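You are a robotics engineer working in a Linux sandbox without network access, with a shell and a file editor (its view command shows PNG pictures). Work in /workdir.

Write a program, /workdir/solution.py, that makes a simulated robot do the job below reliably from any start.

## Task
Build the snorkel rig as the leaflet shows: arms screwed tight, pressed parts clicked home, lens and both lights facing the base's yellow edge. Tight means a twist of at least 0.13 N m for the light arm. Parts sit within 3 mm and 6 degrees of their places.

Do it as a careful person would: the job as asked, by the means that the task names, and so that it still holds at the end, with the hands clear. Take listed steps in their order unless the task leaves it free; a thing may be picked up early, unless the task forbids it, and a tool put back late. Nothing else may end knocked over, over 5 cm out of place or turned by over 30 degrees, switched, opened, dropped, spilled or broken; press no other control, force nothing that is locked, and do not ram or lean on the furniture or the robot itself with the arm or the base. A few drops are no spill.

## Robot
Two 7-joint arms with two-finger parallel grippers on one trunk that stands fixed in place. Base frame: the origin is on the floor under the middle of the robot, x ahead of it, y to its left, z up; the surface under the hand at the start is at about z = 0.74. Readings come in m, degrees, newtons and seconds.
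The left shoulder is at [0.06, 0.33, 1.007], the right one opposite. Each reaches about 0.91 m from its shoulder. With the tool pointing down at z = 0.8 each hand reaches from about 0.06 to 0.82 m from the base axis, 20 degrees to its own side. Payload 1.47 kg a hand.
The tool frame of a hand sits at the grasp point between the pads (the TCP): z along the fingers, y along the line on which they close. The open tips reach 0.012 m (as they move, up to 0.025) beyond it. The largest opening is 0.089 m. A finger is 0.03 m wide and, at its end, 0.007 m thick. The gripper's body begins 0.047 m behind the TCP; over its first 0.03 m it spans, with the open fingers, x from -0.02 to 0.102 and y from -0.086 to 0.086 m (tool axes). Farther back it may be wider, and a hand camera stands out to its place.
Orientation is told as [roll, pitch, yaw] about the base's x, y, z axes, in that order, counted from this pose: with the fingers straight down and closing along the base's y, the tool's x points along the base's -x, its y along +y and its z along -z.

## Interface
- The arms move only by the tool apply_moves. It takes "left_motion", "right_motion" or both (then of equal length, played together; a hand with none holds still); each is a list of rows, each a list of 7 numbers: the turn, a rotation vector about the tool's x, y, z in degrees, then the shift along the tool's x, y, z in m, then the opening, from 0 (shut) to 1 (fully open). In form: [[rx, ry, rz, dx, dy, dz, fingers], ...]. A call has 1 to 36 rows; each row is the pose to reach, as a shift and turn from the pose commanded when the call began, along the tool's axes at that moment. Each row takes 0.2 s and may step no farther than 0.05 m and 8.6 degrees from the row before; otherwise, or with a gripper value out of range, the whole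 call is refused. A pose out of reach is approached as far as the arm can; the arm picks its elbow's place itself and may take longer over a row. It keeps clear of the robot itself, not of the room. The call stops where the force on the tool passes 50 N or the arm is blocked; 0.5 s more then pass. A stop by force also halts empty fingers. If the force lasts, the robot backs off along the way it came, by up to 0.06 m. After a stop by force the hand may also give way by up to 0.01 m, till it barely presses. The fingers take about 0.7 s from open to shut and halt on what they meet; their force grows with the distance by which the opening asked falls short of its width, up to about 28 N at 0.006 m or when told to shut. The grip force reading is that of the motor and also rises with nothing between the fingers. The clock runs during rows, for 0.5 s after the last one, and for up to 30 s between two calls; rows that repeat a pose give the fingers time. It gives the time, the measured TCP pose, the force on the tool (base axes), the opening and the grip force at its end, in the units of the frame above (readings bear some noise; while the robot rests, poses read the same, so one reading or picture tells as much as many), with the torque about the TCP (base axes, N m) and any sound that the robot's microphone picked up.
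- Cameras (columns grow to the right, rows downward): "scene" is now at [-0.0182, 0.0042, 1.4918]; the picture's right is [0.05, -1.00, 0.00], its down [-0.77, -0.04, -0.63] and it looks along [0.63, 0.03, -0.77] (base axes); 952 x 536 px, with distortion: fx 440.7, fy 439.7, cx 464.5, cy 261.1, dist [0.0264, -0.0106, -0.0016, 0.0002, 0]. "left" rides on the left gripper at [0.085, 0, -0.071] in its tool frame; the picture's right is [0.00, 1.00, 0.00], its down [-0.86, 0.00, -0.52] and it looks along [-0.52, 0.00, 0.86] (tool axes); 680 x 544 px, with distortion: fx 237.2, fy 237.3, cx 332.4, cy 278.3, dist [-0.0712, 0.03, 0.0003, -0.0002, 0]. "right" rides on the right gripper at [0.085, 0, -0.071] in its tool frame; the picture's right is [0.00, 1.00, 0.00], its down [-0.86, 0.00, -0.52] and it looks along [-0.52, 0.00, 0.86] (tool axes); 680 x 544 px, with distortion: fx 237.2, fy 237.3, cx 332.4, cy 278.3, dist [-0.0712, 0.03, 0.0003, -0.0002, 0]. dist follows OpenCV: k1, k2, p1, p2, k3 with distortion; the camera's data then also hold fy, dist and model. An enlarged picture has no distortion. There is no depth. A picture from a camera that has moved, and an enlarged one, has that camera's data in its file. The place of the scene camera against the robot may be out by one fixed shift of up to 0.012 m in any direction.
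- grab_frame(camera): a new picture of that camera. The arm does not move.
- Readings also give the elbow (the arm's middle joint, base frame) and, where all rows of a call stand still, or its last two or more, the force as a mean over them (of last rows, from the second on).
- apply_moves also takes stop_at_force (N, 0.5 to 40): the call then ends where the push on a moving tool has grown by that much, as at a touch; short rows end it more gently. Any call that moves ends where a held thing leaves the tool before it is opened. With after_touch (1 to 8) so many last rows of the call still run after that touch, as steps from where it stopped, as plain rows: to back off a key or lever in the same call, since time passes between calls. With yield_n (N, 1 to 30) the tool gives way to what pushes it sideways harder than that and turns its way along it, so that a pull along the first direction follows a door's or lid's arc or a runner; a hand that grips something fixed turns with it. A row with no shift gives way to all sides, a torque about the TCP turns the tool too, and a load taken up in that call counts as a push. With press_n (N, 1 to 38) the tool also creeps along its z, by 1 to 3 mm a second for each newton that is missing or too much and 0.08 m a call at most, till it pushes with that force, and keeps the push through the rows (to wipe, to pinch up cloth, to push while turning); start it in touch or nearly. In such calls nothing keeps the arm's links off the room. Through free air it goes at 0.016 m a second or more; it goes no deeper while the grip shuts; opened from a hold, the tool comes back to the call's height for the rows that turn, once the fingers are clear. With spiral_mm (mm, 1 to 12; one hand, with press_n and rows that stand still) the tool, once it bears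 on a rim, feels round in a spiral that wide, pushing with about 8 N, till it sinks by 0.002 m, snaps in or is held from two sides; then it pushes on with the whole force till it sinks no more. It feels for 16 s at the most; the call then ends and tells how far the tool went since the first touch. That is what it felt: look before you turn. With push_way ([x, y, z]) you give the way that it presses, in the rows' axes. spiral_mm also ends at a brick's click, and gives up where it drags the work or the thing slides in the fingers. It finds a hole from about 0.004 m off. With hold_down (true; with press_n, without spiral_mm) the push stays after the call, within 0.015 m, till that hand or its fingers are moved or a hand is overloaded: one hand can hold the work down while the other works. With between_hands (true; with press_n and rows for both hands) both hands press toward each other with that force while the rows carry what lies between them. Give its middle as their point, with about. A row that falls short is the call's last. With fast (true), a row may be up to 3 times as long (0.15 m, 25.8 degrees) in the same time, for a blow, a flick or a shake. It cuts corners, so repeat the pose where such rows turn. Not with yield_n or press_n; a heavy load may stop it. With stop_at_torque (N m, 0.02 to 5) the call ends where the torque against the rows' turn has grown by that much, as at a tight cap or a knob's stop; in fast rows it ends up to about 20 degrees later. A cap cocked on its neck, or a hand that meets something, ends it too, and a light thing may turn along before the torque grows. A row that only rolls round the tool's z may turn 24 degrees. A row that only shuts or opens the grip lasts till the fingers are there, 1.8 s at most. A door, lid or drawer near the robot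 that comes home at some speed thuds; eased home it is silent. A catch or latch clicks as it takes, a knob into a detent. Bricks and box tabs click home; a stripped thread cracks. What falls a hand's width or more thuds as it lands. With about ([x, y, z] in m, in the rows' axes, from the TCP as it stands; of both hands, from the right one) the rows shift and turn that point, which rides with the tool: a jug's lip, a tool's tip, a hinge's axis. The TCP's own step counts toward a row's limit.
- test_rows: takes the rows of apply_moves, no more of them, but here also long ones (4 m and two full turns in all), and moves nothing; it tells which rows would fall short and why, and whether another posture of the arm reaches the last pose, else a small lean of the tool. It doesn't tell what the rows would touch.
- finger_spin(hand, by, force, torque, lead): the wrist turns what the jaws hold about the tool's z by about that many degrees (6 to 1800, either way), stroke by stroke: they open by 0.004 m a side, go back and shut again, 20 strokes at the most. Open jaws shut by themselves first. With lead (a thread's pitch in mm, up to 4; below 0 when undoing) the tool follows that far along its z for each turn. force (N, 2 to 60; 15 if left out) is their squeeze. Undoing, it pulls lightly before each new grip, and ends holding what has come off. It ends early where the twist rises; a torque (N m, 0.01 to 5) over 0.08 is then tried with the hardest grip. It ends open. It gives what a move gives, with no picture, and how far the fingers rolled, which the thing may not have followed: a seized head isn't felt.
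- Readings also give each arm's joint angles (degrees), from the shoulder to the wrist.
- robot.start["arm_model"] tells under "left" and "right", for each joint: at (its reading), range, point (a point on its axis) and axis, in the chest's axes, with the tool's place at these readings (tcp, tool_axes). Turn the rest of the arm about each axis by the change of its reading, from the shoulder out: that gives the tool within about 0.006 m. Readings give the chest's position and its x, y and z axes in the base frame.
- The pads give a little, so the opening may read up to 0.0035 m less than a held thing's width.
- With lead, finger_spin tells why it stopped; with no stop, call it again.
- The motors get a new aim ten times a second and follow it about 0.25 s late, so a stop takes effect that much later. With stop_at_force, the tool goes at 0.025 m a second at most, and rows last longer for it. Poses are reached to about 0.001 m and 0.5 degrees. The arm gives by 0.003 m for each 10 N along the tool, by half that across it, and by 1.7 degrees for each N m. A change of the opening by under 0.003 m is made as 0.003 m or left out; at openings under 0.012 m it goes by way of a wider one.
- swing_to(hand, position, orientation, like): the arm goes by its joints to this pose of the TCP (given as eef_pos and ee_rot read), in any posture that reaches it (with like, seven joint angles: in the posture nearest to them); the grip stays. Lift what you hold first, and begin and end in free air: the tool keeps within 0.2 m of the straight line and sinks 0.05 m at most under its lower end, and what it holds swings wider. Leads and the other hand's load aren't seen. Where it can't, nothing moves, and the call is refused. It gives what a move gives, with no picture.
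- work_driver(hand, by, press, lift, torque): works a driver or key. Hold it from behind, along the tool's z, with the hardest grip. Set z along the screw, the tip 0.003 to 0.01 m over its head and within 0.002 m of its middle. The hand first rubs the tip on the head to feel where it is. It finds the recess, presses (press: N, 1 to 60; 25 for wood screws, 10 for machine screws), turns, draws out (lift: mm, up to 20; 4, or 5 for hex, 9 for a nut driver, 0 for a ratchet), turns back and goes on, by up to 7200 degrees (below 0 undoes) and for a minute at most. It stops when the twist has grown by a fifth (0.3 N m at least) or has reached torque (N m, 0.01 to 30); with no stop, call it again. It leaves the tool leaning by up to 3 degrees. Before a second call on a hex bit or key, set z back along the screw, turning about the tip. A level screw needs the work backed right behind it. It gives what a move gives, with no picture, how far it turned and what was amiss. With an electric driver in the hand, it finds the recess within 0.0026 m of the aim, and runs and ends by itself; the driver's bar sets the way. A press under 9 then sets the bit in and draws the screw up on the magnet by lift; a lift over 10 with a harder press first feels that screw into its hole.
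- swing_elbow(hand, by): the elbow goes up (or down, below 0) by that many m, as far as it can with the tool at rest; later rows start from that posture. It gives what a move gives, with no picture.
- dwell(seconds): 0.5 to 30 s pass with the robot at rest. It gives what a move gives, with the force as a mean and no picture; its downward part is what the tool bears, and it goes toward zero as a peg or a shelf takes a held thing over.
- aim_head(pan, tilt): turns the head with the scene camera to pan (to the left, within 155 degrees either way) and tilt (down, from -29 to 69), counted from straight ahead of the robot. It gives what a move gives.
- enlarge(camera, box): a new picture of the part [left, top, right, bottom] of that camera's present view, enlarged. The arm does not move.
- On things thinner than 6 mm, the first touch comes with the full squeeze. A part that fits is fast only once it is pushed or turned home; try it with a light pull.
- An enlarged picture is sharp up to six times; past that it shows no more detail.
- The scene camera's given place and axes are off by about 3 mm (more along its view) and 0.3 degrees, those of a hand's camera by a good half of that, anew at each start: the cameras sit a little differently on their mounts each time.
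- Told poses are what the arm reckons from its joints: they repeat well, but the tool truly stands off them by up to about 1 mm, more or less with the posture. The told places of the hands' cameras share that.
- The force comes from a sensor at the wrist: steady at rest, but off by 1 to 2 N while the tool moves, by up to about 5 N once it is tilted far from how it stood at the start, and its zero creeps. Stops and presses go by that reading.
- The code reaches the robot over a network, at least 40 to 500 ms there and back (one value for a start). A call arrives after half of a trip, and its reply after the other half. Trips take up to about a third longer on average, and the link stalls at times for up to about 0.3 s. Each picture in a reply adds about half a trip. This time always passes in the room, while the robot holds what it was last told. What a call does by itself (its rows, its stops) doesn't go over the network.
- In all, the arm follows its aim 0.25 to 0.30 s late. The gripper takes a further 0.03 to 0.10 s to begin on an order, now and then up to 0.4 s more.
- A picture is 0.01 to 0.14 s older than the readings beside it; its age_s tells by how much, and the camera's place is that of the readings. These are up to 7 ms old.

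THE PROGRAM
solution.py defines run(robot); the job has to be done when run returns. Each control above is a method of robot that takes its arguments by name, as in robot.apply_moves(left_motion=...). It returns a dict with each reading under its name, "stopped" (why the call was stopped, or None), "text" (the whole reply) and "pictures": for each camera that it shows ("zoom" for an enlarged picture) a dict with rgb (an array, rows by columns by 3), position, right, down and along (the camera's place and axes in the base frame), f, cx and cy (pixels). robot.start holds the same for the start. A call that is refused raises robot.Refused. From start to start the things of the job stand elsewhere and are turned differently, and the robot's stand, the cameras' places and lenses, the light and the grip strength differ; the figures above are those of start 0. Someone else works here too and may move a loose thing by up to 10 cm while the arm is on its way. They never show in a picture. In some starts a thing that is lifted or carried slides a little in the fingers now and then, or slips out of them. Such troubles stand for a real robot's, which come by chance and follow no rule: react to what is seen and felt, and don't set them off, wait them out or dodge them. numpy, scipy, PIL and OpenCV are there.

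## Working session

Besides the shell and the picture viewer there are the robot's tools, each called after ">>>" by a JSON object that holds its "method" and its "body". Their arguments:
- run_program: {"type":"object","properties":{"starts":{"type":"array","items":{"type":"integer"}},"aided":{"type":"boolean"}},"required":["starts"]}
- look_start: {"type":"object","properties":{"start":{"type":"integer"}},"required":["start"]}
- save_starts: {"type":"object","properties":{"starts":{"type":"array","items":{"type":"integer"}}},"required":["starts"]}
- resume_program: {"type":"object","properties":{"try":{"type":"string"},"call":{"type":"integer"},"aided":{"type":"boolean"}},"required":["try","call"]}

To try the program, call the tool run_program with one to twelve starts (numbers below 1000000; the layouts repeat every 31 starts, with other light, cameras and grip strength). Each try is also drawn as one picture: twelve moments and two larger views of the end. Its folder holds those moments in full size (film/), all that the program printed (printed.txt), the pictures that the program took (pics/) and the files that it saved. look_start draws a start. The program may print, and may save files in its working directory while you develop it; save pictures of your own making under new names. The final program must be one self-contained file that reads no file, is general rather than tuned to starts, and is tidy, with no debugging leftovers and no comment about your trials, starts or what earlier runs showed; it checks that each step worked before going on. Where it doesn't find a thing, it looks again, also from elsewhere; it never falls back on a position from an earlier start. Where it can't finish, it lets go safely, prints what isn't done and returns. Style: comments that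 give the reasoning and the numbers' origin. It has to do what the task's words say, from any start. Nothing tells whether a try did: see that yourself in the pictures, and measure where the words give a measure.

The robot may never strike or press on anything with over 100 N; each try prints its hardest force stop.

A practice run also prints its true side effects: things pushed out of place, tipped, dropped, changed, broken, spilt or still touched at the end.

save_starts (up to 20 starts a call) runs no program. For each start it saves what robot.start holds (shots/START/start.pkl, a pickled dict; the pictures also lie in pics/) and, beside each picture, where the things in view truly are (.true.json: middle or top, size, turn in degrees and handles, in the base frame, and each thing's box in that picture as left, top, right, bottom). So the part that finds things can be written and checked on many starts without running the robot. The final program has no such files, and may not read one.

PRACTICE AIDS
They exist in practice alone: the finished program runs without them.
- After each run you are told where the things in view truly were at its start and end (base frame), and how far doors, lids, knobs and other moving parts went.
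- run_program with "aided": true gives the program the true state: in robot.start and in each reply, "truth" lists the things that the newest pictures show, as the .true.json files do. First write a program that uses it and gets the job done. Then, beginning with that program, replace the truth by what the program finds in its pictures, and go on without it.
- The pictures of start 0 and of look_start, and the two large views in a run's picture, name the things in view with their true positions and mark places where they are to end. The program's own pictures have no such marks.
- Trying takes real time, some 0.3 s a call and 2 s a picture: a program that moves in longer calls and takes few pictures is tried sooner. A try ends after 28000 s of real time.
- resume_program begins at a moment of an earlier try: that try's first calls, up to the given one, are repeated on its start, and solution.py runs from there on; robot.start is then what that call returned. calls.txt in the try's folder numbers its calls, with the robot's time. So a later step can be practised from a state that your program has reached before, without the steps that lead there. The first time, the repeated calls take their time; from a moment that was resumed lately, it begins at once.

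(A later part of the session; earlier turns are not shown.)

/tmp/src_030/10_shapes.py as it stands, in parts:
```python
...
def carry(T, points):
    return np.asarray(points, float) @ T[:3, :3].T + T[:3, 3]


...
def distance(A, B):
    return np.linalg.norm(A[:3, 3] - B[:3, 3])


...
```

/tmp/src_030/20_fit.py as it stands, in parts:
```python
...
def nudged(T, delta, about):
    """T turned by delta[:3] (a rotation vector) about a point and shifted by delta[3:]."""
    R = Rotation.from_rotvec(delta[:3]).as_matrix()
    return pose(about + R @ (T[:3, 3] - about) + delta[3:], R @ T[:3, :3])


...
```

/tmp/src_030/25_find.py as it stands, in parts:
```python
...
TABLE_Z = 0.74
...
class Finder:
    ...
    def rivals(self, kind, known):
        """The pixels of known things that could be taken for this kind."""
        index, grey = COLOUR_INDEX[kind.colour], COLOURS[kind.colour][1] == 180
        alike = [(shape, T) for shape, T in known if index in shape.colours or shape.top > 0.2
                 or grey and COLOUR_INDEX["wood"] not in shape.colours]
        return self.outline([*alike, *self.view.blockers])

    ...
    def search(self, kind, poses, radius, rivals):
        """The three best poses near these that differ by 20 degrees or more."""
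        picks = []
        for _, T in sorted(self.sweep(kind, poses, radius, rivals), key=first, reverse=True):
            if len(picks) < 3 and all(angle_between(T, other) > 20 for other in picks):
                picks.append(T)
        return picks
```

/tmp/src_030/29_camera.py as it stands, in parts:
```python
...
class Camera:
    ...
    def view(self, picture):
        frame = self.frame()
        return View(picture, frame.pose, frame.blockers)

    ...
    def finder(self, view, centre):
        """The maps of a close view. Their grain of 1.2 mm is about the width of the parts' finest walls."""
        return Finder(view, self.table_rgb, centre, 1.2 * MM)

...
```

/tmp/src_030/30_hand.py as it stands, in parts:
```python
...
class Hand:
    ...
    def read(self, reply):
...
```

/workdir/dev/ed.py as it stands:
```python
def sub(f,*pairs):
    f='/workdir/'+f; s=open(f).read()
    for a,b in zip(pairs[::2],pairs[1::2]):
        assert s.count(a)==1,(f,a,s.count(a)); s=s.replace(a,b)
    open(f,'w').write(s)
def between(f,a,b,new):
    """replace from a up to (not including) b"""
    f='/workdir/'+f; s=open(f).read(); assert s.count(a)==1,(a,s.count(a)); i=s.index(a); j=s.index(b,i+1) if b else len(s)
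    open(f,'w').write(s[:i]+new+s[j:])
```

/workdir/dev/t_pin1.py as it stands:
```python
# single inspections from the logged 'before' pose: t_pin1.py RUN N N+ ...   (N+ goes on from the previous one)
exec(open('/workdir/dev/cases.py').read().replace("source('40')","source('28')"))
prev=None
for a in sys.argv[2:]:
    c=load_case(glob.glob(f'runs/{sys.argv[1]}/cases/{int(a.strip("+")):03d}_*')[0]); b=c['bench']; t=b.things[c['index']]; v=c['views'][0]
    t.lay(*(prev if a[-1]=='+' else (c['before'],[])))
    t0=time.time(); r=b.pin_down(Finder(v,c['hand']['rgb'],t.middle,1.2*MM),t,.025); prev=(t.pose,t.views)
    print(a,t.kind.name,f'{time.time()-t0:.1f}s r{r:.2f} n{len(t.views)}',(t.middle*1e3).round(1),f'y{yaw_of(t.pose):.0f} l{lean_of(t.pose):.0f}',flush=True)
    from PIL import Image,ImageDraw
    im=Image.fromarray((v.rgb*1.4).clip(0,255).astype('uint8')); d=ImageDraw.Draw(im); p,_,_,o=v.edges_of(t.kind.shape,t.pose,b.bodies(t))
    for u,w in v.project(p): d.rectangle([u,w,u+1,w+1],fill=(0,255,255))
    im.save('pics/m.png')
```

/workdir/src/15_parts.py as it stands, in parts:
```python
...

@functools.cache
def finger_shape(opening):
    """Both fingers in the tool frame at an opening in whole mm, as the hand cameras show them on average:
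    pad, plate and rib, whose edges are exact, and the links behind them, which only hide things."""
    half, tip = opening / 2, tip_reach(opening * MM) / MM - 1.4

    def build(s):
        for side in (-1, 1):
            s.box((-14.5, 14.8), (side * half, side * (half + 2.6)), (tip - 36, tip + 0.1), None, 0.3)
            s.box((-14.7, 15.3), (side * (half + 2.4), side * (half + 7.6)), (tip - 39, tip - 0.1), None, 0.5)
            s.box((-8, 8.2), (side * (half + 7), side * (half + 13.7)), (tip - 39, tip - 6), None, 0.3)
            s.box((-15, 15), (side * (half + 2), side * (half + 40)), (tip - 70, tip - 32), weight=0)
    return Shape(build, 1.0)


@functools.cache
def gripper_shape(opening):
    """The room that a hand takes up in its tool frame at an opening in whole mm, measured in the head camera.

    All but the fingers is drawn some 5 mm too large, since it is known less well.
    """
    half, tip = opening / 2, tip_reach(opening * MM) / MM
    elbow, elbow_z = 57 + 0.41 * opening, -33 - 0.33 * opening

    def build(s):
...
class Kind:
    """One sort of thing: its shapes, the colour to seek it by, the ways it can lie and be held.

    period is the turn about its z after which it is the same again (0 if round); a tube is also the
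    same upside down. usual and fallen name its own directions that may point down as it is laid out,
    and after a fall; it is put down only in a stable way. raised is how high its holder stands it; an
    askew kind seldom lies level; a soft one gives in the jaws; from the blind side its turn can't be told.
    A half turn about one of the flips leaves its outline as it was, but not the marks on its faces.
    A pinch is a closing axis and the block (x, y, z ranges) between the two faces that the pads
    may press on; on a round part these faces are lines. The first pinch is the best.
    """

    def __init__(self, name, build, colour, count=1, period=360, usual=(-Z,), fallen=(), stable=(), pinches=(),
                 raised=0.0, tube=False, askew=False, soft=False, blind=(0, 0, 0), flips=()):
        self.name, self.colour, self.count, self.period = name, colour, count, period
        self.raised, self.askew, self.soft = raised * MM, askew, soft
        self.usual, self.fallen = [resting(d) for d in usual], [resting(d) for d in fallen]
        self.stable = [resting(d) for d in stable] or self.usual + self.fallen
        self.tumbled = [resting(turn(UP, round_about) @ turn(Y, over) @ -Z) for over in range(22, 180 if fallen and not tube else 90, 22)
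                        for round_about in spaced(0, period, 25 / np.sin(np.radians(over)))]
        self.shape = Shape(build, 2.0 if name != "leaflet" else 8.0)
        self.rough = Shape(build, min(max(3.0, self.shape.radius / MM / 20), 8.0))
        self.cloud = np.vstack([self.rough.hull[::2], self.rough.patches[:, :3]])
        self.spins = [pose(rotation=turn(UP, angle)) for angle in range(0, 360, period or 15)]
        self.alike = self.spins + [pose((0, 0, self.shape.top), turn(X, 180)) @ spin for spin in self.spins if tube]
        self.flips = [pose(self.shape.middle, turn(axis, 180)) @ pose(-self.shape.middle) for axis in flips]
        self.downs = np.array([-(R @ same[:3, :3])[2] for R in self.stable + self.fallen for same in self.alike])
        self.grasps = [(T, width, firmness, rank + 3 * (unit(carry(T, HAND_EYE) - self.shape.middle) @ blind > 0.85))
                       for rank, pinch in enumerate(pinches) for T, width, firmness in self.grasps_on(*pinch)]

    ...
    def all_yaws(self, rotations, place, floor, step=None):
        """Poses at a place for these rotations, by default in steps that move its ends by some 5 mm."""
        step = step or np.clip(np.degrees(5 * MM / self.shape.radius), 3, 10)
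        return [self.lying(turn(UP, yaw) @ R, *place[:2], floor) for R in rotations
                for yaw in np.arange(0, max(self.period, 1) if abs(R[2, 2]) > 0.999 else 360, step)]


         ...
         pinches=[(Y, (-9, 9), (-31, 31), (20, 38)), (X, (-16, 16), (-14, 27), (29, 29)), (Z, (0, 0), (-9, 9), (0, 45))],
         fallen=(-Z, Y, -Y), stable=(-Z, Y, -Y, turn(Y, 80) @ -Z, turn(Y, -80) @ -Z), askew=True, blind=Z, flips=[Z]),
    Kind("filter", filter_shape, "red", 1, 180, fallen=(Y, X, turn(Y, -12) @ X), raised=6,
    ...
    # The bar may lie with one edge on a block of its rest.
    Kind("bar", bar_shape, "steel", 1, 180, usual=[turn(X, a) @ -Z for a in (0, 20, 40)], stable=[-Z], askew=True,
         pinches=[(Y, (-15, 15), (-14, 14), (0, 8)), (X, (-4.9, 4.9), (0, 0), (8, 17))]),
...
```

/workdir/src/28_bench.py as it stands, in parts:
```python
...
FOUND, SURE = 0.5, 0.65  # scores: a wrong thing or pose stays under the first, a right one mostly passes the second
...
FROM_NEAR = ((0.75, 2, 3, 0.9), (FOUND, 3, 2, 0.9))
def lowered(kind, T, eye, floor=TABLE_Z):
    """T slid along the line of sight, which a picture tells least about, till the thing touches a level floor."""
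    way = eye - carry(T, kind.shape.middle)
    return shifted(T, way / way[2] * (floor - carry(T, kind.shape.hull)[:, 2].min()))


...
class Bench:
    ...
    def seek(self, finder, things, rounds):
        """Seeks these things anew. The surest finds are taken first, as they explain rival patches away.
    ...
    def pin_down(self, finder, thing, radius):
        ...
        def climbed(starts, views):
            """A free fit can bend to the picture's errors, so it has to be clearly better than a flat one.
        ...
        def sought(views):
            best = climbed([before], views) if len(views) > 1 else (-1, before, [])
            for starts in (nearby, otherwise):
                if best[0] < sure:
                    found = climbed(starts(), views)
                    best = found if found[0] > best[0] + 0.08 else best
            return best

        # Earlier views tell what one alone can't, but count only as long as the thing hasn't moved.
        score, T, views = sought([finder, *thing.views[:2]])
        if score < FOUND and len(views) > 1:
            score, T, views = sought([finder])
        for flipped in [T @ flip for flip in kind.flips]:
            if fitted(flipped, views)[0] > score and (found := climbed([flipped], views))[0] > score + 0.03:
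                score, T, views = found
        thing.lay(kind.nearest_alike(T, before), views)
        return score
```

```bash
cd /workdir; grep -n "askew" src/*.py | cut -c1-200; cat > /tmp/e6.py <<'E'
exec(open('/workdir/dev/ed.py').read())
sub('src/15_parts.py','''stable=[-Z], askew=True,''','''stable=[-Z], askew=[X],''','''askew=True, blind''','''askew=[Y], blind''','askew=False','askew=()',
'''raised is how high its holder stands it; an
    askew kind seldom lies level; a soft one gives in the jaws; from the blind side its turn can't be told.
''','''raised is how high its holder stands it; askew
    names an axis about which it may lie rolled; a soft kind gives in the jaws; from the blind side its turn can't be told.
''')
between('src/28_bench.py','''        @functools.cache
        def nearby():''','''        # Earlier views tell''','''        @functools.cache
        def nearby():
            middle, floor = carry(before, kind.shape.middle), max(carry(before, kind.shape.hull)[:, 2].min(), TABLE_Z)
            poses = kind.all_yaws([before[:3, :3], *(kind.usual if kind.askew else [])], middle, floor)
            rolled = [lowered(kind, nudged(before, np.r_[before[:3, :3] @ axis * angle, 0, 0, 0], middle), finder.view.eye, floor)
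                      for axis in kind.askew for angle in np.radians(range(-90, 91, 15))]
            return [before, *rolled, *finder.search(kind, poses, radius, finder.rivals(kind, others))]

        @functools.cache
        def otherwise():
            self.seek(finder, [thing], FROM_NEAR)
            return [before if thing.pose is None else thing.pose]

        def sought(views):
            best = climbed([before], views) if len(views) > 1 else (-1, before, [])
            for starts in (nearby, otherwise):
                if best[0] < sure:
                    found = climbed(starts(), views)
                    # While the thing passes at its place, a better likeness elsewhere is something else.
                    if found[0] > best[0] + 0.08 and (best[0] < FOUND or distance(found[1], before) < 0.08):
                        best = found
            return best

''')
E
python3 /tmp/e6.py; export OMP_NUM_THREADS=1 OPENBLAS_NUM_THREADS=1; python3 dev/t_pin1.py 030_start29 55 56+ 58 59+ 60+ 62 63+ 65 66+ 69 70+ 72 73+;  cat /tmp/syn_a.txt /tmp/syn_b.txt | grep "FAIL\|MOVE"; wc -l /tmp/syn_?.txt
```

```text
src/15_parts.py:180:    askew kind seldom lies level; a soft one gives in the jaws; from the blind side its turn can't be told.
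src/15_parts.py:187:                 raised=0.0, tube=False, askew=False, soft=False, blind=(0, 0, 0), flips=()):
src/15_parts.py:189:        self.raised, self.askew, self.soft = raised * MM, askew, soft
src/15_parts.py:270:         fallen=(-Z, Y, -Y), stable=(-Z, Y, -Y, turn(Y, 80) @ -Z, turn(Y, -80) @ -Z), askew=True, blind=Z, flips=[Z]),
src/15_parts.py:279:    Kind("bar", bar_shape, "steel", 1, 180, usual=[turn(X, a) @ -Z for a in (0, 20, 40)], stable=[-Z], askew=True,
src/28_bench.py:223:                    spread = ASKEW if way or kind.askew else ON_TABLE
src/28_bench.py:246:        sure = 0.85 if kind.askew else SURE  # a light's barrel fits however it is rolled
src/28_bench.py:278:            poses = kind.all_yaws([before[:3, :3], *(kind.usual if kind.askew else [])], carry(before, kind.shape.middle),
src/50_work.py:280:        # How an askew thing lies takes two views to tell, and its grasp's own view may be a poor one.
src/50_work.py:508:        # The thread takes three turns. Tight within the first, it has started askew.
55 bar 11.0s r0.77 n1 [581.4  -5.9 756.7] y94 l48
56+ bar 11.5s r0.51 n2 [581.1  -7.  754.4] y94 l47
58 bar 6.9s r0.76 n1 [580.6  -4.7 756.5] y94 l47
59+ bar 17.4s r0.72 n2 [579.7  -6.7 750.8] y94 l44
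60+ bar 25.3s r0.62 n3 [579.5  -5.8 754.7] y94 l45
62 bar 7.6s r0.77 n1 [581.2  -5.4 756.1] y93 l47
63+ bar 21.0s r0.61 n2 [580.   -7.  748.7] y93 l44
65 bar 7.3s r0.76 n1 [581.2  -4.9 756.8] y94 l47
66+ bar 13.8s r0.77 n2 [580.7  -5.2 754. ] y93 l46
69 bar 11.8s r0.84 n1 [580.7  -5.1 756.4] y-86 l41
70+ bar 13.5s r0.80 n2 [580.7  -4.6 756.8] y-86 l41
72 bar 7.4s r0.84 n1 [582.2  -5.  756.4] y-85 l38
73+ bar 11.7s r0.81 n2 [582.3  -5.4 756.8] y-85 l38
3 23s FAIL(fill) Trouble('no hand gets at the next part') arm[605,250] y-1 l0
9 85s FAIL(stage) Trouble('no hand gets at the next part') light[808,345] y-89 l80 FAIL(fill) Trouble('no hand gets at the next part') light[808,345] y-89 l80
63 71s FAIL(stage) Trouble('no hand gets at the next part') light[890,337] y118 l80 float FAIL(fill) Trouble('no hand gets at the next part') light[890,337] y118 l80
 11 /tmp/syn_a.txt
 11 /tmp/syn_b.txt
 22 total
```

```bash
cd /workdir; ls; wc -l src/*; ps aux | grep t_logic | head; cat /tmp/syn_a.txt | tail -70; cat /tmp/syn_b.txt | tail -70
```

```text
dev
pics
runs
shots
solution.py
src
start0
    10 src/00_head.py
   242 src/10_shapes.py
   344 src/15_parts.py
   185 src/20_fit.py
   191 src/25_find.py
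   307 src/28_bench.py
    86 src/29_camera.py
   250 src/30_hand.py
   219 src/40_plan.py
   638 src/50_work.py
  2472 total
agent    13226  0.0  0.0   4320  2664 ?        S    07:14   0:00 grep t_logic
0 31s light light
1 25s arm light light
2 40s arm light light
3 23s FAIL(fill) Trouble('no hand gets at the next part') arm[605,250] y-1 l0
4 75s
5 49s light
6 62s bar arm
7 24s
8 35s bar arm light light
9 85s FAIL(stage) Trouble('no hand gets at the next part') light[808,345] y-89 l80 FAIL(fill) Trouble('no hand gets at the next part') light[808,345] y-89 l80
10 52s light light
11 63s bar light
60 19s arm arm light light
61 26s
62 52s bar float light
63 71s FAIL(stage) Trouble('no hand gets at the next part') light[890,337] y118 l80 float FAIL(fill) Trouble('no hand gets at the next part') light[890,337] y118 l80
64 57s
65 70s arm light light
66 25s light
67 16s float
68 91s arm arm light
69 38s arm arm light light
70 55s bar arm light light light
71 40s light
```

```bash
cd /workdir; cat src/40_plan.py
```

```text
# ----------------------------------------------------------------------------------------------
# Planning: where a hand fits, by which way it gets there, and which grasps take a part home
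# ----------------------------------------------------------------------------------------------

STEEPEST = 56  # degrees of lean; beyond it the wrist comes down among the things on the table
STANDOFF = 0.06  # a hand looks at a part from this far back along its fingers
LIFT = 0.035  # clears the holders' pegs and slot, and the things' own neighbours
JAW_ROOM = 0.018  # the jaws open this much wider than a part to come over it
RELEASE = 0.009  # and this much to let it go
RELAY_COST = 4.0  # of putting a part down and taking it anew, on the scale of Hand.effort


def clearance(hand, T, width, cloud, load=None):
    """The least gap, up to 30 mm, between the cloud or the table and a hand at T with its load."""
    most = 0.03
    local = carry(inverse(T), cloud)
    near = local[(np.abs(local - (0.03, 0, -0.14)) < (0.125, 0.13, 0.2)).all(1)]
    gripper = gripper_shape(round(min(width, WIDEST) / MM))
    gaps = [gripper.gap(near).min(initial=most), carry(T, gripper.hull)[:, 2].min() - TABLE_Z]
    # The elbow rides above the line from the shoulder, so a 75 mm sleeve round that line holds the forearm.
    ways = hand.wrists(T) - hand.shoulder
    high = cloud[cloud[:, 2] > hand.shoulder[2] + min(ways[:, 2].min(), 0) - 0.11] - hand.shoulder
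    reach, squares = high @ ways.T, (ways * ways).sum(1)
    along = np.clip(reach / squares, 0, 1)
    gaps.append(np.sqrt(np.abs((high * high).sum(1)[:, None] - along * (2 * reach - along * squares)).min(initial=1.0)) - 0.075)
    if load:
        shape, held = load
        local = carry(inverse(held), local)
        near = local[np.linalg.norm(local - shape.middle, axis=1) < shape.radius + most]
        gaps += [shape.gap(near).min(initial=most), carry(T @ held, shape.hull)[:, 2].min() - TABLE_Z]
    return min(gaps)


def backed(T, by):
    return T @ pose((0, 0, -by))


def room_to_take(hand, T, width, cloud):
    """The gaps that a hand leaves as it comes to a grasp and lifts the part, one by one."""
    for by in (0, 0.025, STANDOFF):
        yield clearance(hand, backed(T, by), width + JAW_ROOM, cloud)
    yield clearance(hand, shifted(T, LIFT * UP), width, cloud)


def find_way(hand, goal, cloud):
    """Poses, a row apart, that take a hand to the goal by the lowest way that leaves 20 mm of room.

    Failing that it is the roomiest way, and None if each would come within 4 mm of something.
    """
    start, width, load = hand.aim, hand.opening, hand.held and (hand.held.kind.rough, hand.hold)

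    def via(T, z, other=None):
        place = T[:3, 3] if other is None else other
        T = pose((*place[:2], max(z, T[2, 3])), T[:3, :3])
        for _ in range(30):
            if np.isfinite(hand.effort(T, rolls=False)):
                break
            T = shifted(T, 0.01 * unit((hand.shoulder - T[:3, 3]) * (1, 1, 0)))
        return T

    def ways():
        yield [goal]
        heights = np.arange(min(start[2, 3], goal[2, 3]) + 0.03, 1.2, 0.04)
        for z in heights:
            yield [via(start, z), goal]
            yield [via(goal, z), goal]
            yield [via(start, z), via(goal, z), goal]
        for z, x, y in itertools.product(heights[::2], (0.32, 0.45), (0.2, 0.4, 0.0)):
            yield [via(start, z), via(goal, z, (x, hand.side * y)), via(goal, z), goal]

    ends = [min(0.02, clearance(hand, T, width, cloud, load) - MM) for T in (start, goal)]
    best = (-np.inf, None)
    for corners in ways():
        worst = np.inf
        for T in hand.steps(corners, 0.015, 6.0):
            # Near either end there can be no more room than the end itself has.
            asked = min(0.02, *(room + 0.25 * distance(T, end) for room, end in zip(ends, (start, goal))))
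            gap = clearance(hand, T, width, cloud, load) if np.isfinite(hand.effort(T, 0.004, False)) else -1
            worst = min(worst, gap - asked if gap > min(asked, 4 * MM) else -np.inf)
            if worst <= best[0]:
                break
        if worst > best[0]:
            best = (worst, corners)
        if worst >= 0:
            break
    return best[1] and hand.steps(best[1])


class Route:
    """The cheapest chain of grasps that takes a part from where it is to one of its seats.

    Each link is one hand with one grasp. Between links the part rests on a free spot of the table,
    which lets it change hands, come into easy reach or be turned over by up to twice STEEPEST.
    All poses are first costed by reach alone; only those on the best chain are checked for room,
    and the chain is sought anew till all of it has been checked.

    It gives hand, grasp (the tool in the part's frame), width, start (the part's pose, spun to
    suit), end (where that grasp takes it) and final (whether that is a seat). Without a seat it
    ends on a free spot. The hands keep clear of the bench's cloud, unless another is given.
    """

    def __init__(self, bench, hands, thing, seat, holder=None, barred=(), cloud=None):
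        kind = self.kind = thing.kind
        self.hands, self.seat, self.cloud = hands, seat, bench.cloud(thing) if cloud is None else cloud
        if holder:
            # What has slid far out of the jaws may still be lowered into a plain seat, but not pressed or screwed.
            depth = max(holder.firmness - holder.sunk, MM)
            firmness = holder.firmness if seat and not seat.fixing and depth > 2 * MM else depth
            grasps, starts = [(inverse(holder.hold), holder.width, firmness, 0), *kind.grasps], []
        else:
            # Tenths of a mm of error in its height shouldn't decide whether the tips keep off the table.
            rested = bench.rested(thing, thing.pose)
            exact = rested is not None and distance(rested, thing.pose) < 2 * MM and angle_between(rested, thing.pose) < 3
            grasps, starts = kind.grasps, [(rested if exact else thing.pose) @ same for same in kind.alike]
        self.tools, self.widths, self.firmness, self.ranks = (np.array(column) for column in zip(*grasps))
        seats = [seat.pose(bench) @ spin for spin in kind.spins] if seat else []
        rests = [T for spot in bench.free_spots(thing) for T in kind.all_yaws(kind.stable, spot, TABLE_Z, 30)]
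        groups = [[T @ spin for spin in kind.spins if abs((T @ spin)[2, 1]) < 0.1 or kind.period] for T in rests]
        self.poses = np.array([*starts, *seats, *itertools.chain(*groups)])
        self.first_seat, self.first_rest = len(starts), len(starts) + len(seats)
        self.node = np.repeat(np.arange(len(groups)), [len(group) for group in groups])
        self.cost = self.costs()
        self.checked = np.zeros(self.cost.shape, bool)
        for hand, T in barred:
            self.bar(hand, T)
        self.found = self.solve(holder)

    def costs(self):
        """cost[pose, hand, grasp] from lean, reach, the wrist's turn and the table alone."""
        cost = np.full((len(self.poses), len(self.hands), len(self.tools)), np.inf)
        p, g = np.nonzero(-self.poses[:, 2, :3] @ self.tools[:, :3, 2].T > np.cos(np.radians(STEEPEST)))
        tools = self.poses[p] @ self.tools[g]
        tips = tools[:, 2, 3] + tools[:, 2, 2] * tip_reach(self.widths[g])
        low = tips - 0.015 * np.abs(tools[:, 2, 0]) - (self.widths[g] / 2 + 0.012) * np.abs(tools[:, 2, 1])
        seated = (p >= self.first_seat) & (p < self.first_rest)
        lean = np.degrees(np.arccos(np.clip(-tools[:, 2, 2], -1, 1)))
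        easy = self.seat.lean if self.seat else 1
        # The hand's camera stands out so far that it is the first to meet the table on that side.
        low = np.minimum(low, tools[:, 2] @ (0.114, 0, -0.055, 1))
        # A shallow grip lets a part swivel; a leaning hand is worse at a seat than over the table.
        own = 0.008 / self.firmness[g] + 0.5 * self.ranks[g] + (lean / np.where(seated, easy, 45)) ** 2
        # A part that lies off the table rests on something, be it known or not; the tips keep to half its height.
        floors = np.array([carry(T, self.kind.shape.hull)[:, 2].min() for T in self.poses[:self.first_seat]] + [TABLE_Z])
        floor = (TABLE_Z + np.maximum(floors[np.minimum(p, self.first_seat)], TABLE_Z)) / 2
        own[(low < floor + 1.2 * MM) | seated & ((lean > 1.8 * easy + 3) | (self.firmness[g] < 5 * MM))] = np.inf
        raised = tools.copy()
        raised[:, 2, 3] += np.where(seated, self.seat.travel + 0.02 if self.seat else 0, LIFT)
        for h, hand in enumerate(self.hands):
            cost[p, h, g] = own + np.max([hand.effort(T) for T in (tools, raised, backed(tools, STANDOFF))], 0)
        return cost

    def bar(self, hand, T):
        """Rules out tool poses close to one that failed."""
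        tools = self.poses[:, None] @ self.tools
        close = (np.linalg.norm(tools[..., :3, 3] - T[:3, 3], axis=-1) < 0.03) \
            & ((tools[..., :3, :3] * T[:3, :3]).sum((-1, -2)) > 1 + 2 * np.cos(np.radians(22)))
        self.cost[:, self.hands.index(hand)][close] = np.inf

    def crowding(self, p, h, g):
        """What it costs that a hand has little room at this pose; infinite if it has none."""
        hand, part, width = self.hands[h], self.poses[p], self.widths[g]
        T = part @ self.tools[g]
        own = carry(part, self.kind.cloud)
        if clearance(hand, T, width + RELEASE, own) < 0.5 * MM:
            return np.inf
        if self.first_seat <= p < self.first_rest:
            tests = [(T, width), (T, width + RELEASE), (backed(T, 0.03), width + RELEASE),
                     (shifted(T, self.seat.travel / 2 * UP), width)]
            return np.inf if any(clearance(hand, *test, self.cloud) < 1.2 * MM for test in tests) else 0.0
        if p >= self.first_rest and self.kind.rough.gap(carry(inverse(part), self.cloud)).min() < 0.02:
            return np.inf
        gaps = list(itertools.takewhile(lambda gap: gap > 1.2 * MM, room_to_take(hand, T, width, self.cloud)))
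        return 1.5 * max(0.0, 1 - min(gaps) / (8 * MM)) if len(gaps) == 4 else np.inf

    def chain(self, holder):
        """The best chain by the present costs, as (pose, hand, grasp) numbers for each taking and leaving."""
        starts, seats, rests = np.split(self.cost, [self.first_seat, self.first_rest])
        bounds = np.flatnonzero(np.diff(self.node, prepend=-1))
        nodes = np.minimum.reduceat(rests, bounds) if len(rests) else rests
        taking = starts.min(0, initial=np.inf)
        if holder:
            taking[self.hands.index(holder), 0] = 0.0
        # leaving[k]: the cost from holding the part in some grasp on, with k more rests on the way.
        leaving, onward = [seats.min(0, initial=np.inf)], [None]
        for k in range(4):
            onward.append(RELAY_COST + (nodes + leaving[k]).min((1, 2)) if self.seat or k else np.zeros(len(nodes)))
            leaving.append((nodes + onward[-1][:, None, None]).min(0, initial=np.inf))
            totals = [(taking + cost).min() for cost in leaving]
            if min(totals) < RELAY_COST * (k + 2):
                break
        k = int(np.argmin(totals))
        if not np.isfinite(totals[k]):
            return None
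        h, g = np.unravel_index((taking + leaving[k]).argmin(), taking.shape)
        links = [] if holder else [(starts[:, h, g].argmin(), h, g)]
        while k > 0:
            node = (nodes[:, h, g] + onward[k]).argmin()
            rows = self.first_rest + np.flatnonzero(self.node == node)
            links.append((rows[self.cost[rows, h, g].argmin()], h, g))
            k -= 1
            if not self.seat and k == 0:
                return links
            h, g = np.unravel_index((nodes[node] + leaving[k]).argmin(), taking.shape)
            links.append((rows[self.cost[rows, h, g].argmin()], h, g))
        return [*links, (self.first_seat + seats[:, h, g].argmin(), h, g)]

    def solve(self, holder):
        while links := self.chain(holder):
            unchecked = [link for link in links if not self.checked[link]]
            for link in unchecked:
                self.cost[link] += self.crowding(*link)
                self.checked[link] = True
            if not unchecked:
                p, h, g = links[0 if holder else 1]
                self.hand, self.grasp = self.hands[h], self.tools[g]
                self.width, self.firm = self.widths[g], self.firmness[g]
                self.start, self.end, self.final = self.poses[links[0][0]], self.poses[p], p < self.first_rest
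                return True
        return False
```

```bash
cd /workdir; cat src/50_work.py | head -330
```

```text
# ----------------------------------------------------------------------------------------------
# The work
# ----------------------------------------------------------------------------------------------

CATCH = 3 * MM  # a catch holds a part up by under 2 mm, a rim that it has missed by over 5 mm
ATTEMPTS = 12  # at one seat; a slip or a moved part costs one each


class Builder:
    def __init__(self, robot):
        self.robot, self.bench = robot, Bench()
        self.hands = [Hand(robot, name) for name in ("left", "right")]
        self.head = self.last_overview = None
        self.barred = []  # (hand, tool pose) pairs that have failed for the present seat
        self.errand = None  # the pair that a hand last set out for
        self.subject = None  # the thing that was last chosen for that seat

    # ---- Moving about

    def travel(self, hand, goal, purpose, opening=None):
        """Takes a hand through free air to a pose, once the other is home; tells whether it got there.

        If it doesn't, or couldn't go on to the pose that is the purpose of it, that one is barred.
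        """
        cloud, self.errand = self.bench.cloud(), (hand, purpose)
        cramped = opening and opening > hand.opening + MM and clearance(hand, hand.aim, opening, cloud) < 3 * MM
        self.park(None if cramped else hand)
        if opening:
            hand.set_opening(opening)
        poses = find_way(hand, goal, cloud)
        if poses and hand.reaches([*poses, purpose]) and hand.follow(poses):
            return True
        self.barred.append(self.errand)
        return False

    def park(self, but=None):
        for hand in self.hands:
            if hand is not but and distance(hand.aim, hand.home) > 0.02:
                poses = find_way(hand, hand.home, self.bench.cloud())
                arrived = poses and hand.follow(poses)
                if not arrived and hand.aim[2, 3] < hand.home[2, 3]:
                    hand.grope((hand.home[2, 3] - hand.aim[2, 3]) * UP, 0.005)
                if not arrived or np.abs(hand.joints - HOME_JOINTS).max() > 45:
                    hand.swing_home()

    def hover(self, points, earlier=(), hands=None):
        """Brings an empty hand's camera to where it looks down on these points; gives that hand, or None.

        It likes to be 55 degrees away from the earlier views, which may take a slanting one. Where the
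        place is too far, the hand stays nearer, and at last leans outward.
        """
        middle, cloud = points.mean(0), self.bench.cloud()
        tall = [body for body in self.bench.bodies() if body[0].gap(carry(inverse(body[1]), [middle])) > 0.01]
        options = []
        for hand, roll, height, (nearer, lean), ahead in itertools.product(
                hands or self.hands, range(-120, 121, 30), (0.1, 0.16, 0.24),
                ((0, 0), (0.06, 0), (0.12, 0), (0.12, 30)), (-0.04, 0.04)[:1 + bool(earlier)]):
            inward = unit((hand.shoulder - middle) * (1, 1, 0))
            axes = tool_axes(hand.bearing(middle) + 180 + roll, lean * np.cross(UP, inward)[:2])
            T = pose(middle + height * UP + ahead * axes[:, 0] + nearer * inward, axes)
            if np.isfinite(hand.effort(T)):
                frame = hand.camera.frame(T)
                unseen = 1 - frame.shows(points[::max(1, len(points) // 40)], tall).mean()
                alike = max([np.cos(np.radians(55)), *(unit(frame.eye - middle) @ unit(each.view.eye - middle) for each in earlier)])
                options.append((hand.effort(T) + 8 * (height + nearer) + lean / 30 + 4 * unseen + 6 * alike, hand, T))
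        roomy = (option for option in sorted(options, key=first) if clearance(*option[1:], WIDEST, cloud) > 0.02)
        for _, hand, T in itertools.islice(roomy, 0, 20, 4):
            if self.travel(hand, T, T, WIDEST):
                return hand
        return None

    # ---- Looking

    def overview(self, fine):
        """The table from the head, with both hands out of the way: in one picture, or finer in four."""
        self.park()
        self.head.whole.blockers = [hand.upper_arm() for hand in self.hands]
        zone = level_grid((0.2, 1.11), (-0.75, 0.76), 0.1).reshape(-1, 3)
        if self.bench.rim is not None:
            zone = np.vstack([np.c_[self.bench.rim, np.full(4, z)] for z in (TABLE_Z, TABLE_Z + 0.05)])
        view = self.head.panorama(zone) if fine else self.head.look(zone)
        self.last_overview = Finder(view, self.head.table_rgb, np.array([0.6, 0, TABLE_Z]))
        return self.last_overview

    def survey(self):
        """Checks with the head that each thing is still at its place, and seeks those that aren't."""
        bench = self.bench
        sought = bench.review(self.overview(fine=False)) + bench.missing()
        if sought:
            finder, before = self.overview(fine=True), bench.base.pose
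            if bench.base in sought:
                bench.seek(finder, [bench.base], FROM_AFAR)
                # With parts on it the base's two ends look alike, but a shove doesn't turn it right round.
                if angle_between(bench.base.pose, before) > 90:
                    bench.base.lay(bench.base.pose @ upright(0, 0, 0, 180))
            bench.seek(finder, [thing for thing in sought if thing is not bench.base], FROM_AFAR)
        bench.check_heading(self.last_overview.view)
        self.note_strays()

    def note_strays(self):
        """While a part is missing, any odd patch in the last overview may be it, and is kept clear of."""
        bench = self.bench
        bench.strays = self.last_overview.strays(bench.bodies(), bench.rim) if bench.missing() else []

    def examine(self, hand, thing, radius=0.025):
        """Takes a loose thing's exact pose from the hand camera, about radius from where it was; gives its score."""
        view = hand.camera.look(carry(thing.pose, thing.kind.rough.hull), radius)
        return self.bench.pin_down(hand.camera.finder(view, thing.middle), thing, radius)

    def give_up_on(self, thing, believed):
        self.bench.mistaken.append((thing.kind, carry(believed, thing.kind.shape.middle)))
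        thing.lose(believed)

    def inspect(self, hand, thing, radius=0.025):
        believed = thing.pose
        if self.examine(hand, thing, radius) < FOUND:
            self.give_up_on(thing, believed)
            raise Trouble(f"the {thing.kind.name} isn't where it was")

    def study(self, thing):
        """Looks at a loose thing till views from two sides agree, since one alone can suit a wrong pose;
        tells whether it is there."""
        believed, score = thing.pose, FOUND * bool(thing.views)
        for _ in range(3):
            if len(thing.views) < 2 and (hand := self.hover(carry(thing.pose, thing.kind.rough.hull), thing.views)):
                score = self.examine(hand, thing)
        if score < FOUND:
            self.give_up_on(thing, believed)
        self.note_strays()
        return score >= FOUND

    def hunt(self, thing, seat=None):
        """Seeks with the hands' cameras what the head can't make out: at its seat, at odd patches, where it
        was lost, where its colour shows, round the rig that may hide it, and then all over the table."""
        bench, kind, finder, last = self.bench, thing.kind, self.last_overview, thing.last
        if seat and last is not None and np.hypot(*(last - seat.pose(bench))[:2, 3]) < 0.08:
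            hand = self.hover(carry(seat.pose(bench), kind.rough.hull))
            if hand and self.verify(hand, thing, seat, felt=False):
                return self.note_strays()
        places = [points.mean(0) for points in bench.strays[:2] if len(points) > 20]
        places += [] if last is None else [carry(last, kind.shape.middle)]
        places += finder.seeds(kind, finder.rivals(kind, bench.bodies()), bench.rim)[:2]
        places += [] if thing is bench.base else list(carry(bench.base.pose, [(0, 0.1, 0), (0, -0.1, 0)]))
        grid = level_grid((0.34, 0.8), (-0.6, 0.61), 0.2).reshape(-1, 3)
        places += sorted(grid[bench.inland(grid) > 0.04], key=lambda place: np.linalg.norm(place - (places or grid)[0]))
        for place in places:
            patch = level_grid(*[(-0.1, 0.11)] * 2, 0.05, 0).reshape(-1, 3) + (*place[:2], TABLE_Z + 0.03)
            if hand := self.hover(patch):
                close = hand.camera.finder(hand.camera.look(patch, 0.05), patch.mean(0))
                bench.seek(close, [thing], FROM_NEAR)
                if thing.loose is not None:
                    thing.views = [close]
                    if self.study(thing):
                        return
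                    thing.last = last
        bench.mistaken = []
        raise Trouble(f"the {kind.name} is nowhere to be seen")

    def measure_hold(self, hand, views=()):
        """Takes from the hand camera how the part sits in the jaws; tells whether it has slid much."""
        kind, tool, before, others = hand.held.kind, hand.aim, hand.hold, self.bench.bodies()
        views = [hand.camera.look(carry(tool @ before, kind.rough.hull), 0.015), *views]
        if kind.soft:
            fingers = [(finger_shape(round(hand.width / MM)), tool)]
            views = [view.narrowed(hand.opening / hand.width).place(view.pose, fingers) for view in views]
        finder = hand.camera.finder(views[0], carry(tool @ before, kind.shape.middle))
        pads, down = np.array([0, 0, tip_reach(hand.width) - 0.005]), unit(-tool[2, :3] * (1, 0, 1))
        # The pads fix the part along their closing line and against two of its turns, even when it slips.
        axes = tool[:3, :3] @ np.c_[np.cross(Y, down), Y, down]
        gripped = stiffness((0.4, 0.4, 0.7), (0.15, 0.3, 0.1), axes)
        sliding = stiffness((0.4, 0.15, 0.7), (0.3, 0.3, 2), axes)
        swivelling = stiffness((0.7, 4, 1.5), (2, 0.4, 2), axes)

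        def fitted(spread, swivel=0, slide=0):
            """One view hardly tells a part that is turned and farther off from one that isn't. So the score
            has to pay for each mm and degree of slip, and least for a plain slide under the part's weight."""
            T = tool @ nudged(before, np.r_[0, np.radians(swivel), 0, slide * MM * down], pads)
            T, _ = fit(views, [(kind.shape, T)], spread, 3 * MM, others)
            slip = offset_from(inverse(tool) @ T, before, pads)
            degrees, (aside, sunk) = np.degrees(abs(slip[1])), np.abs(slip[3:] @ np.c_[np.cross(Y, down), down]) / MM
            score = finder.score(kind, T, others)[0]
            return score - min(0.2, 0.015 * degrees + 0.025 * aside + 0.007 * sunk), score, inverse(tool) @ T, slip

        best = fitted(gripped)
        if best[0] < 0.85:
            best = max(best, *(fitted(sliding, 0, slide) for slide in (0, 3, 6, 10, 15, 22)), key=first)
        if best[0] < 0.75:
            starts = itertools.product((0, -10, 10, -22, 22, -40, 40), (0, 5, 10))
            best = max(best, *(fitted(swivelling, *start) for start in starts), key=first)
        _, score, hold, slip = best
        if score < 0.3:
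            raise Trouble(f"the {kind.name} can't be made out in the hand")
        hand.hold, slid = hold, np.linalg.norm(slip[3:]) > 3 * MM or np.linalg.norm(slip[:3]) > np.radians(3)
        if slid:
            hand.sunk += slip[5]
        return slid

    def locate_rig(self, views, others):
        """Takes the base's pose from all that is mounted on it, since a press may have shifted it."""
        bench = self.bench
        flat = upright(*bench.base.pose[:2, 3], TABLE_Z, yaw_of(bench.base.pose))
        rig = [(bench.base.kind.shape, flat), *bench.riders(bench.base, flat)]
        others = [*others, *(thing.body for thing in bench.placed(bench.base) if thing.seat is None)]
        best = (flat, 0.0)
        # Its 3 mm walls can hold a fit that is one edge out, above all along the base, where few edges tell.
        near = np.array([0 * X, X, -X, 2 * X, -2 * X, Y, -Y]) * 3 * MM
        for good, shifts in ((1, near), (0.55, level_grid(*[(-9 * MM, 10 * MM)] * 2, 6 * MM, 0).reshape(-1, 3))):
            if best[1] < good:
                best = max(best, best_fit(views, rig, shifts @ flat[:3, :3].T, RIG_ON_TABLE, 4 * MM, others), key=second)
        if best[1] < 0.3:
            raise Trouble("the base isn't where it was")
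        bench.base.lay(best[0])

    def set_up(self):
        """Clears the head's view, learns where everything is, and sets the three cameras right."""
        bench, base = self.bench, self.bench.base
        for hand in self.hands:
            if self.head is None:
                hand.camera.calibrate()
                hand.move(shifted(hand.aim, UP * max(0.0, 1.05 - hand.aim[2, 3])))
                hand.swing_home()
        self.robot.aim_head(pan=0, tilt=52)
        self.head = Camera(self.robot, "scene", self.robot.grab_frame(camera="scene")["pictures"]["scene"])
        finder = self.overview(fine=True)
        bench.find_table(finder)
        bench.seek(finder, [thing for thing in bench.things if thing.kind.name != "leaflet"], FROM_AFAR)
        self.note_strays()

        # The head's camera may be out by 12 mm and 0.3 degrees, or 24 mm on the table. A hand's look at the
        # base sets it right, and all that it saw.
        if base.pose is None:
            self.hunt(base)
        if not (hand := self.hover(carry(base.pose, base.kind.rough.hull))):
            raise Trouble("no hand gets over the base")
        self.inspect(hand, base, 0.035)
        self.park()
        view = self.head.look(carry(base.pose, base.kind.rough.hull), 0.03)
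        shifts = level_grid(*[(-24 * MM, 25 * MM)] * 2, 6 * MM, 0).reshape(-1, 3)
        T, met = best_fit([view], [base.body], shifts, stiffness(0.2, 8), 5 * MM, bench.bodies(base))
        if met < 0.4:
            raise Trouble("the base has been moved")
        told, true = view.pose, self.head.whole.place(base.pose @ inverse(T) @ view.pose).pose
        for thing in bench.placed(base):
            pixel = view.place(told).project(thing.middle)
            thing.lay(shifted(thing.pose, view.place(true).on_level(pixel, thing.middle[2])[0] - thing.middle))

    # ---- Taking and leaving

    def in_the_way(self, thing):
        """The loose parts that keep a hand from a thing, the worst first. They are to be put outside that arm's lane."""
        bench = self.bench
        others = [other for other in bench.loose(*KINDS.values()) if other is not thing and other.kind.grasps]
        route = Route(bench, self.hands, thing, None, barred=self.barred, cloud=bench.cloud(thing, *others))
        if not route.found:
            return []
        bench.lane = np.linspace(thing.middle, route.hand.shoulder, 30)
        room = {other: min(room_to_take(route.hand, route.start @ route.grasp, route.width, carry(other.pose, other.kind.cloud)))
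                for other in others}
        return sorted((other for other in others if room[other] < 1.2 * MM), key=room.get)

    def choose(self, parts, seat):
        """The first of these parts that has a route to the seat, with that route; failing that, what is in its way."""
        def options():
            yield from ((thing, seat) for thing in parts)
            # Others are moved only for a part that has been studied, in case it was misjudged.
            yield from ((other, None) for thing in parts if len(thing.views) > 1 for other in self.in_the_way(thing))

        for thing, goal in options():
            route = Route(self.bench, self.hands, thing, goal, barred=self.barred)
            if route.found:
                self.subject = thing
                return thing, route
        self.subject = min(parts, key=lambda thing: len(thing.views), default=None)
        self.barred = []
        raise Trouble("no hand gets at the next part")

    def take(self, thing, route):
        """Shuts the route's hand on a loose thing; tells whether it did, or has first to plan anew."""
        hand, kind = route.hand, thing.kind
        # How an askew thing lies takes two views to tell, and its grasp's own view may be a poor one.
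        if not thing.views and self.bench.rested(thing, thing.pose) is None:
            points = carry(thing.pose, kind.rough.hull)
            if looker := self.hover(points, hands=[hand]) or self.hover(points):
                self.inspect(looker, thing)
                return False
        thing.lay(route.start, thing.views)
        planned = route.start @ route.grasp
        if not self.travel(hand, backed(planned, STANDOFF), planned, route.width + JAW_ROOM):
            return False
        self.inspect(hand, thing)
        grasp = thing.pose @ route.grasp
        if distance(grasp, planned) > 0.008 or angle_between(grasp, planned) > 6:
            return False
        hand.move(backed(grasp, 0.04))
        hand.unloaded = hand.force
        try:
            if hand.grope(0.0375 * grasp[:3, 2], 0.004):
                self.barred.append((hand, grasp))
                raise Trouble(f"the hand met something over the {kind.name}")
            # From so close a neighbour may hide the thing; then the look from farther back stands.
            earlier, score = (thing.pose, thing.views), self.examine(hand, thing, 0.008)
            moved = distance(thing.pose @ route.grasp, grasp) > 0.005 or angle_between(thing.pose @ route.grasp, grasp) > 8
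            if moved and score >= SURE:
                raise Trouble(f"the {kind.name} has moved")
            if moved or score < FOUND:
                thing.lay(*earlier)
            grasp = thing.pose @ route.grasp
            hand.play([*hand.steps([grasp]), grasp])
            if hand.load()[2] > 3:
                hand.bear(0)
            hand.set_opening(0)
            if abs(hand.opening - route.width) > min(0.005, route.width / 2):
                hand.set_opening(route.width + JAW_ROOM)
                thing.views = []
                raise Trouble(f"the jaws missed the {kind.name}")
        except Trouble:
            hand.move(backed(hand.aim, STANDOFF), metres=0.02)
            raise
        hand.held, hand.hold = thing, inverse(hand.aim) @ thing.pose
        hand.width, hand.firmness, hand.sunk = route.width, route.firm, 0.0
        thing.lay(None)
        return True

    def lift(self, hand, least):
        """Draws the held part straight up, by least or till it is clear of all else.

        No part weighs 2 N, so with 4 N something hangs on it: then it goes back and is let go.
        """
        thing, start, cloud = hand.held, hand.aim, self.bench.cloud()
        for height in np.arange(least, least + 0.125, 0.01):
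```

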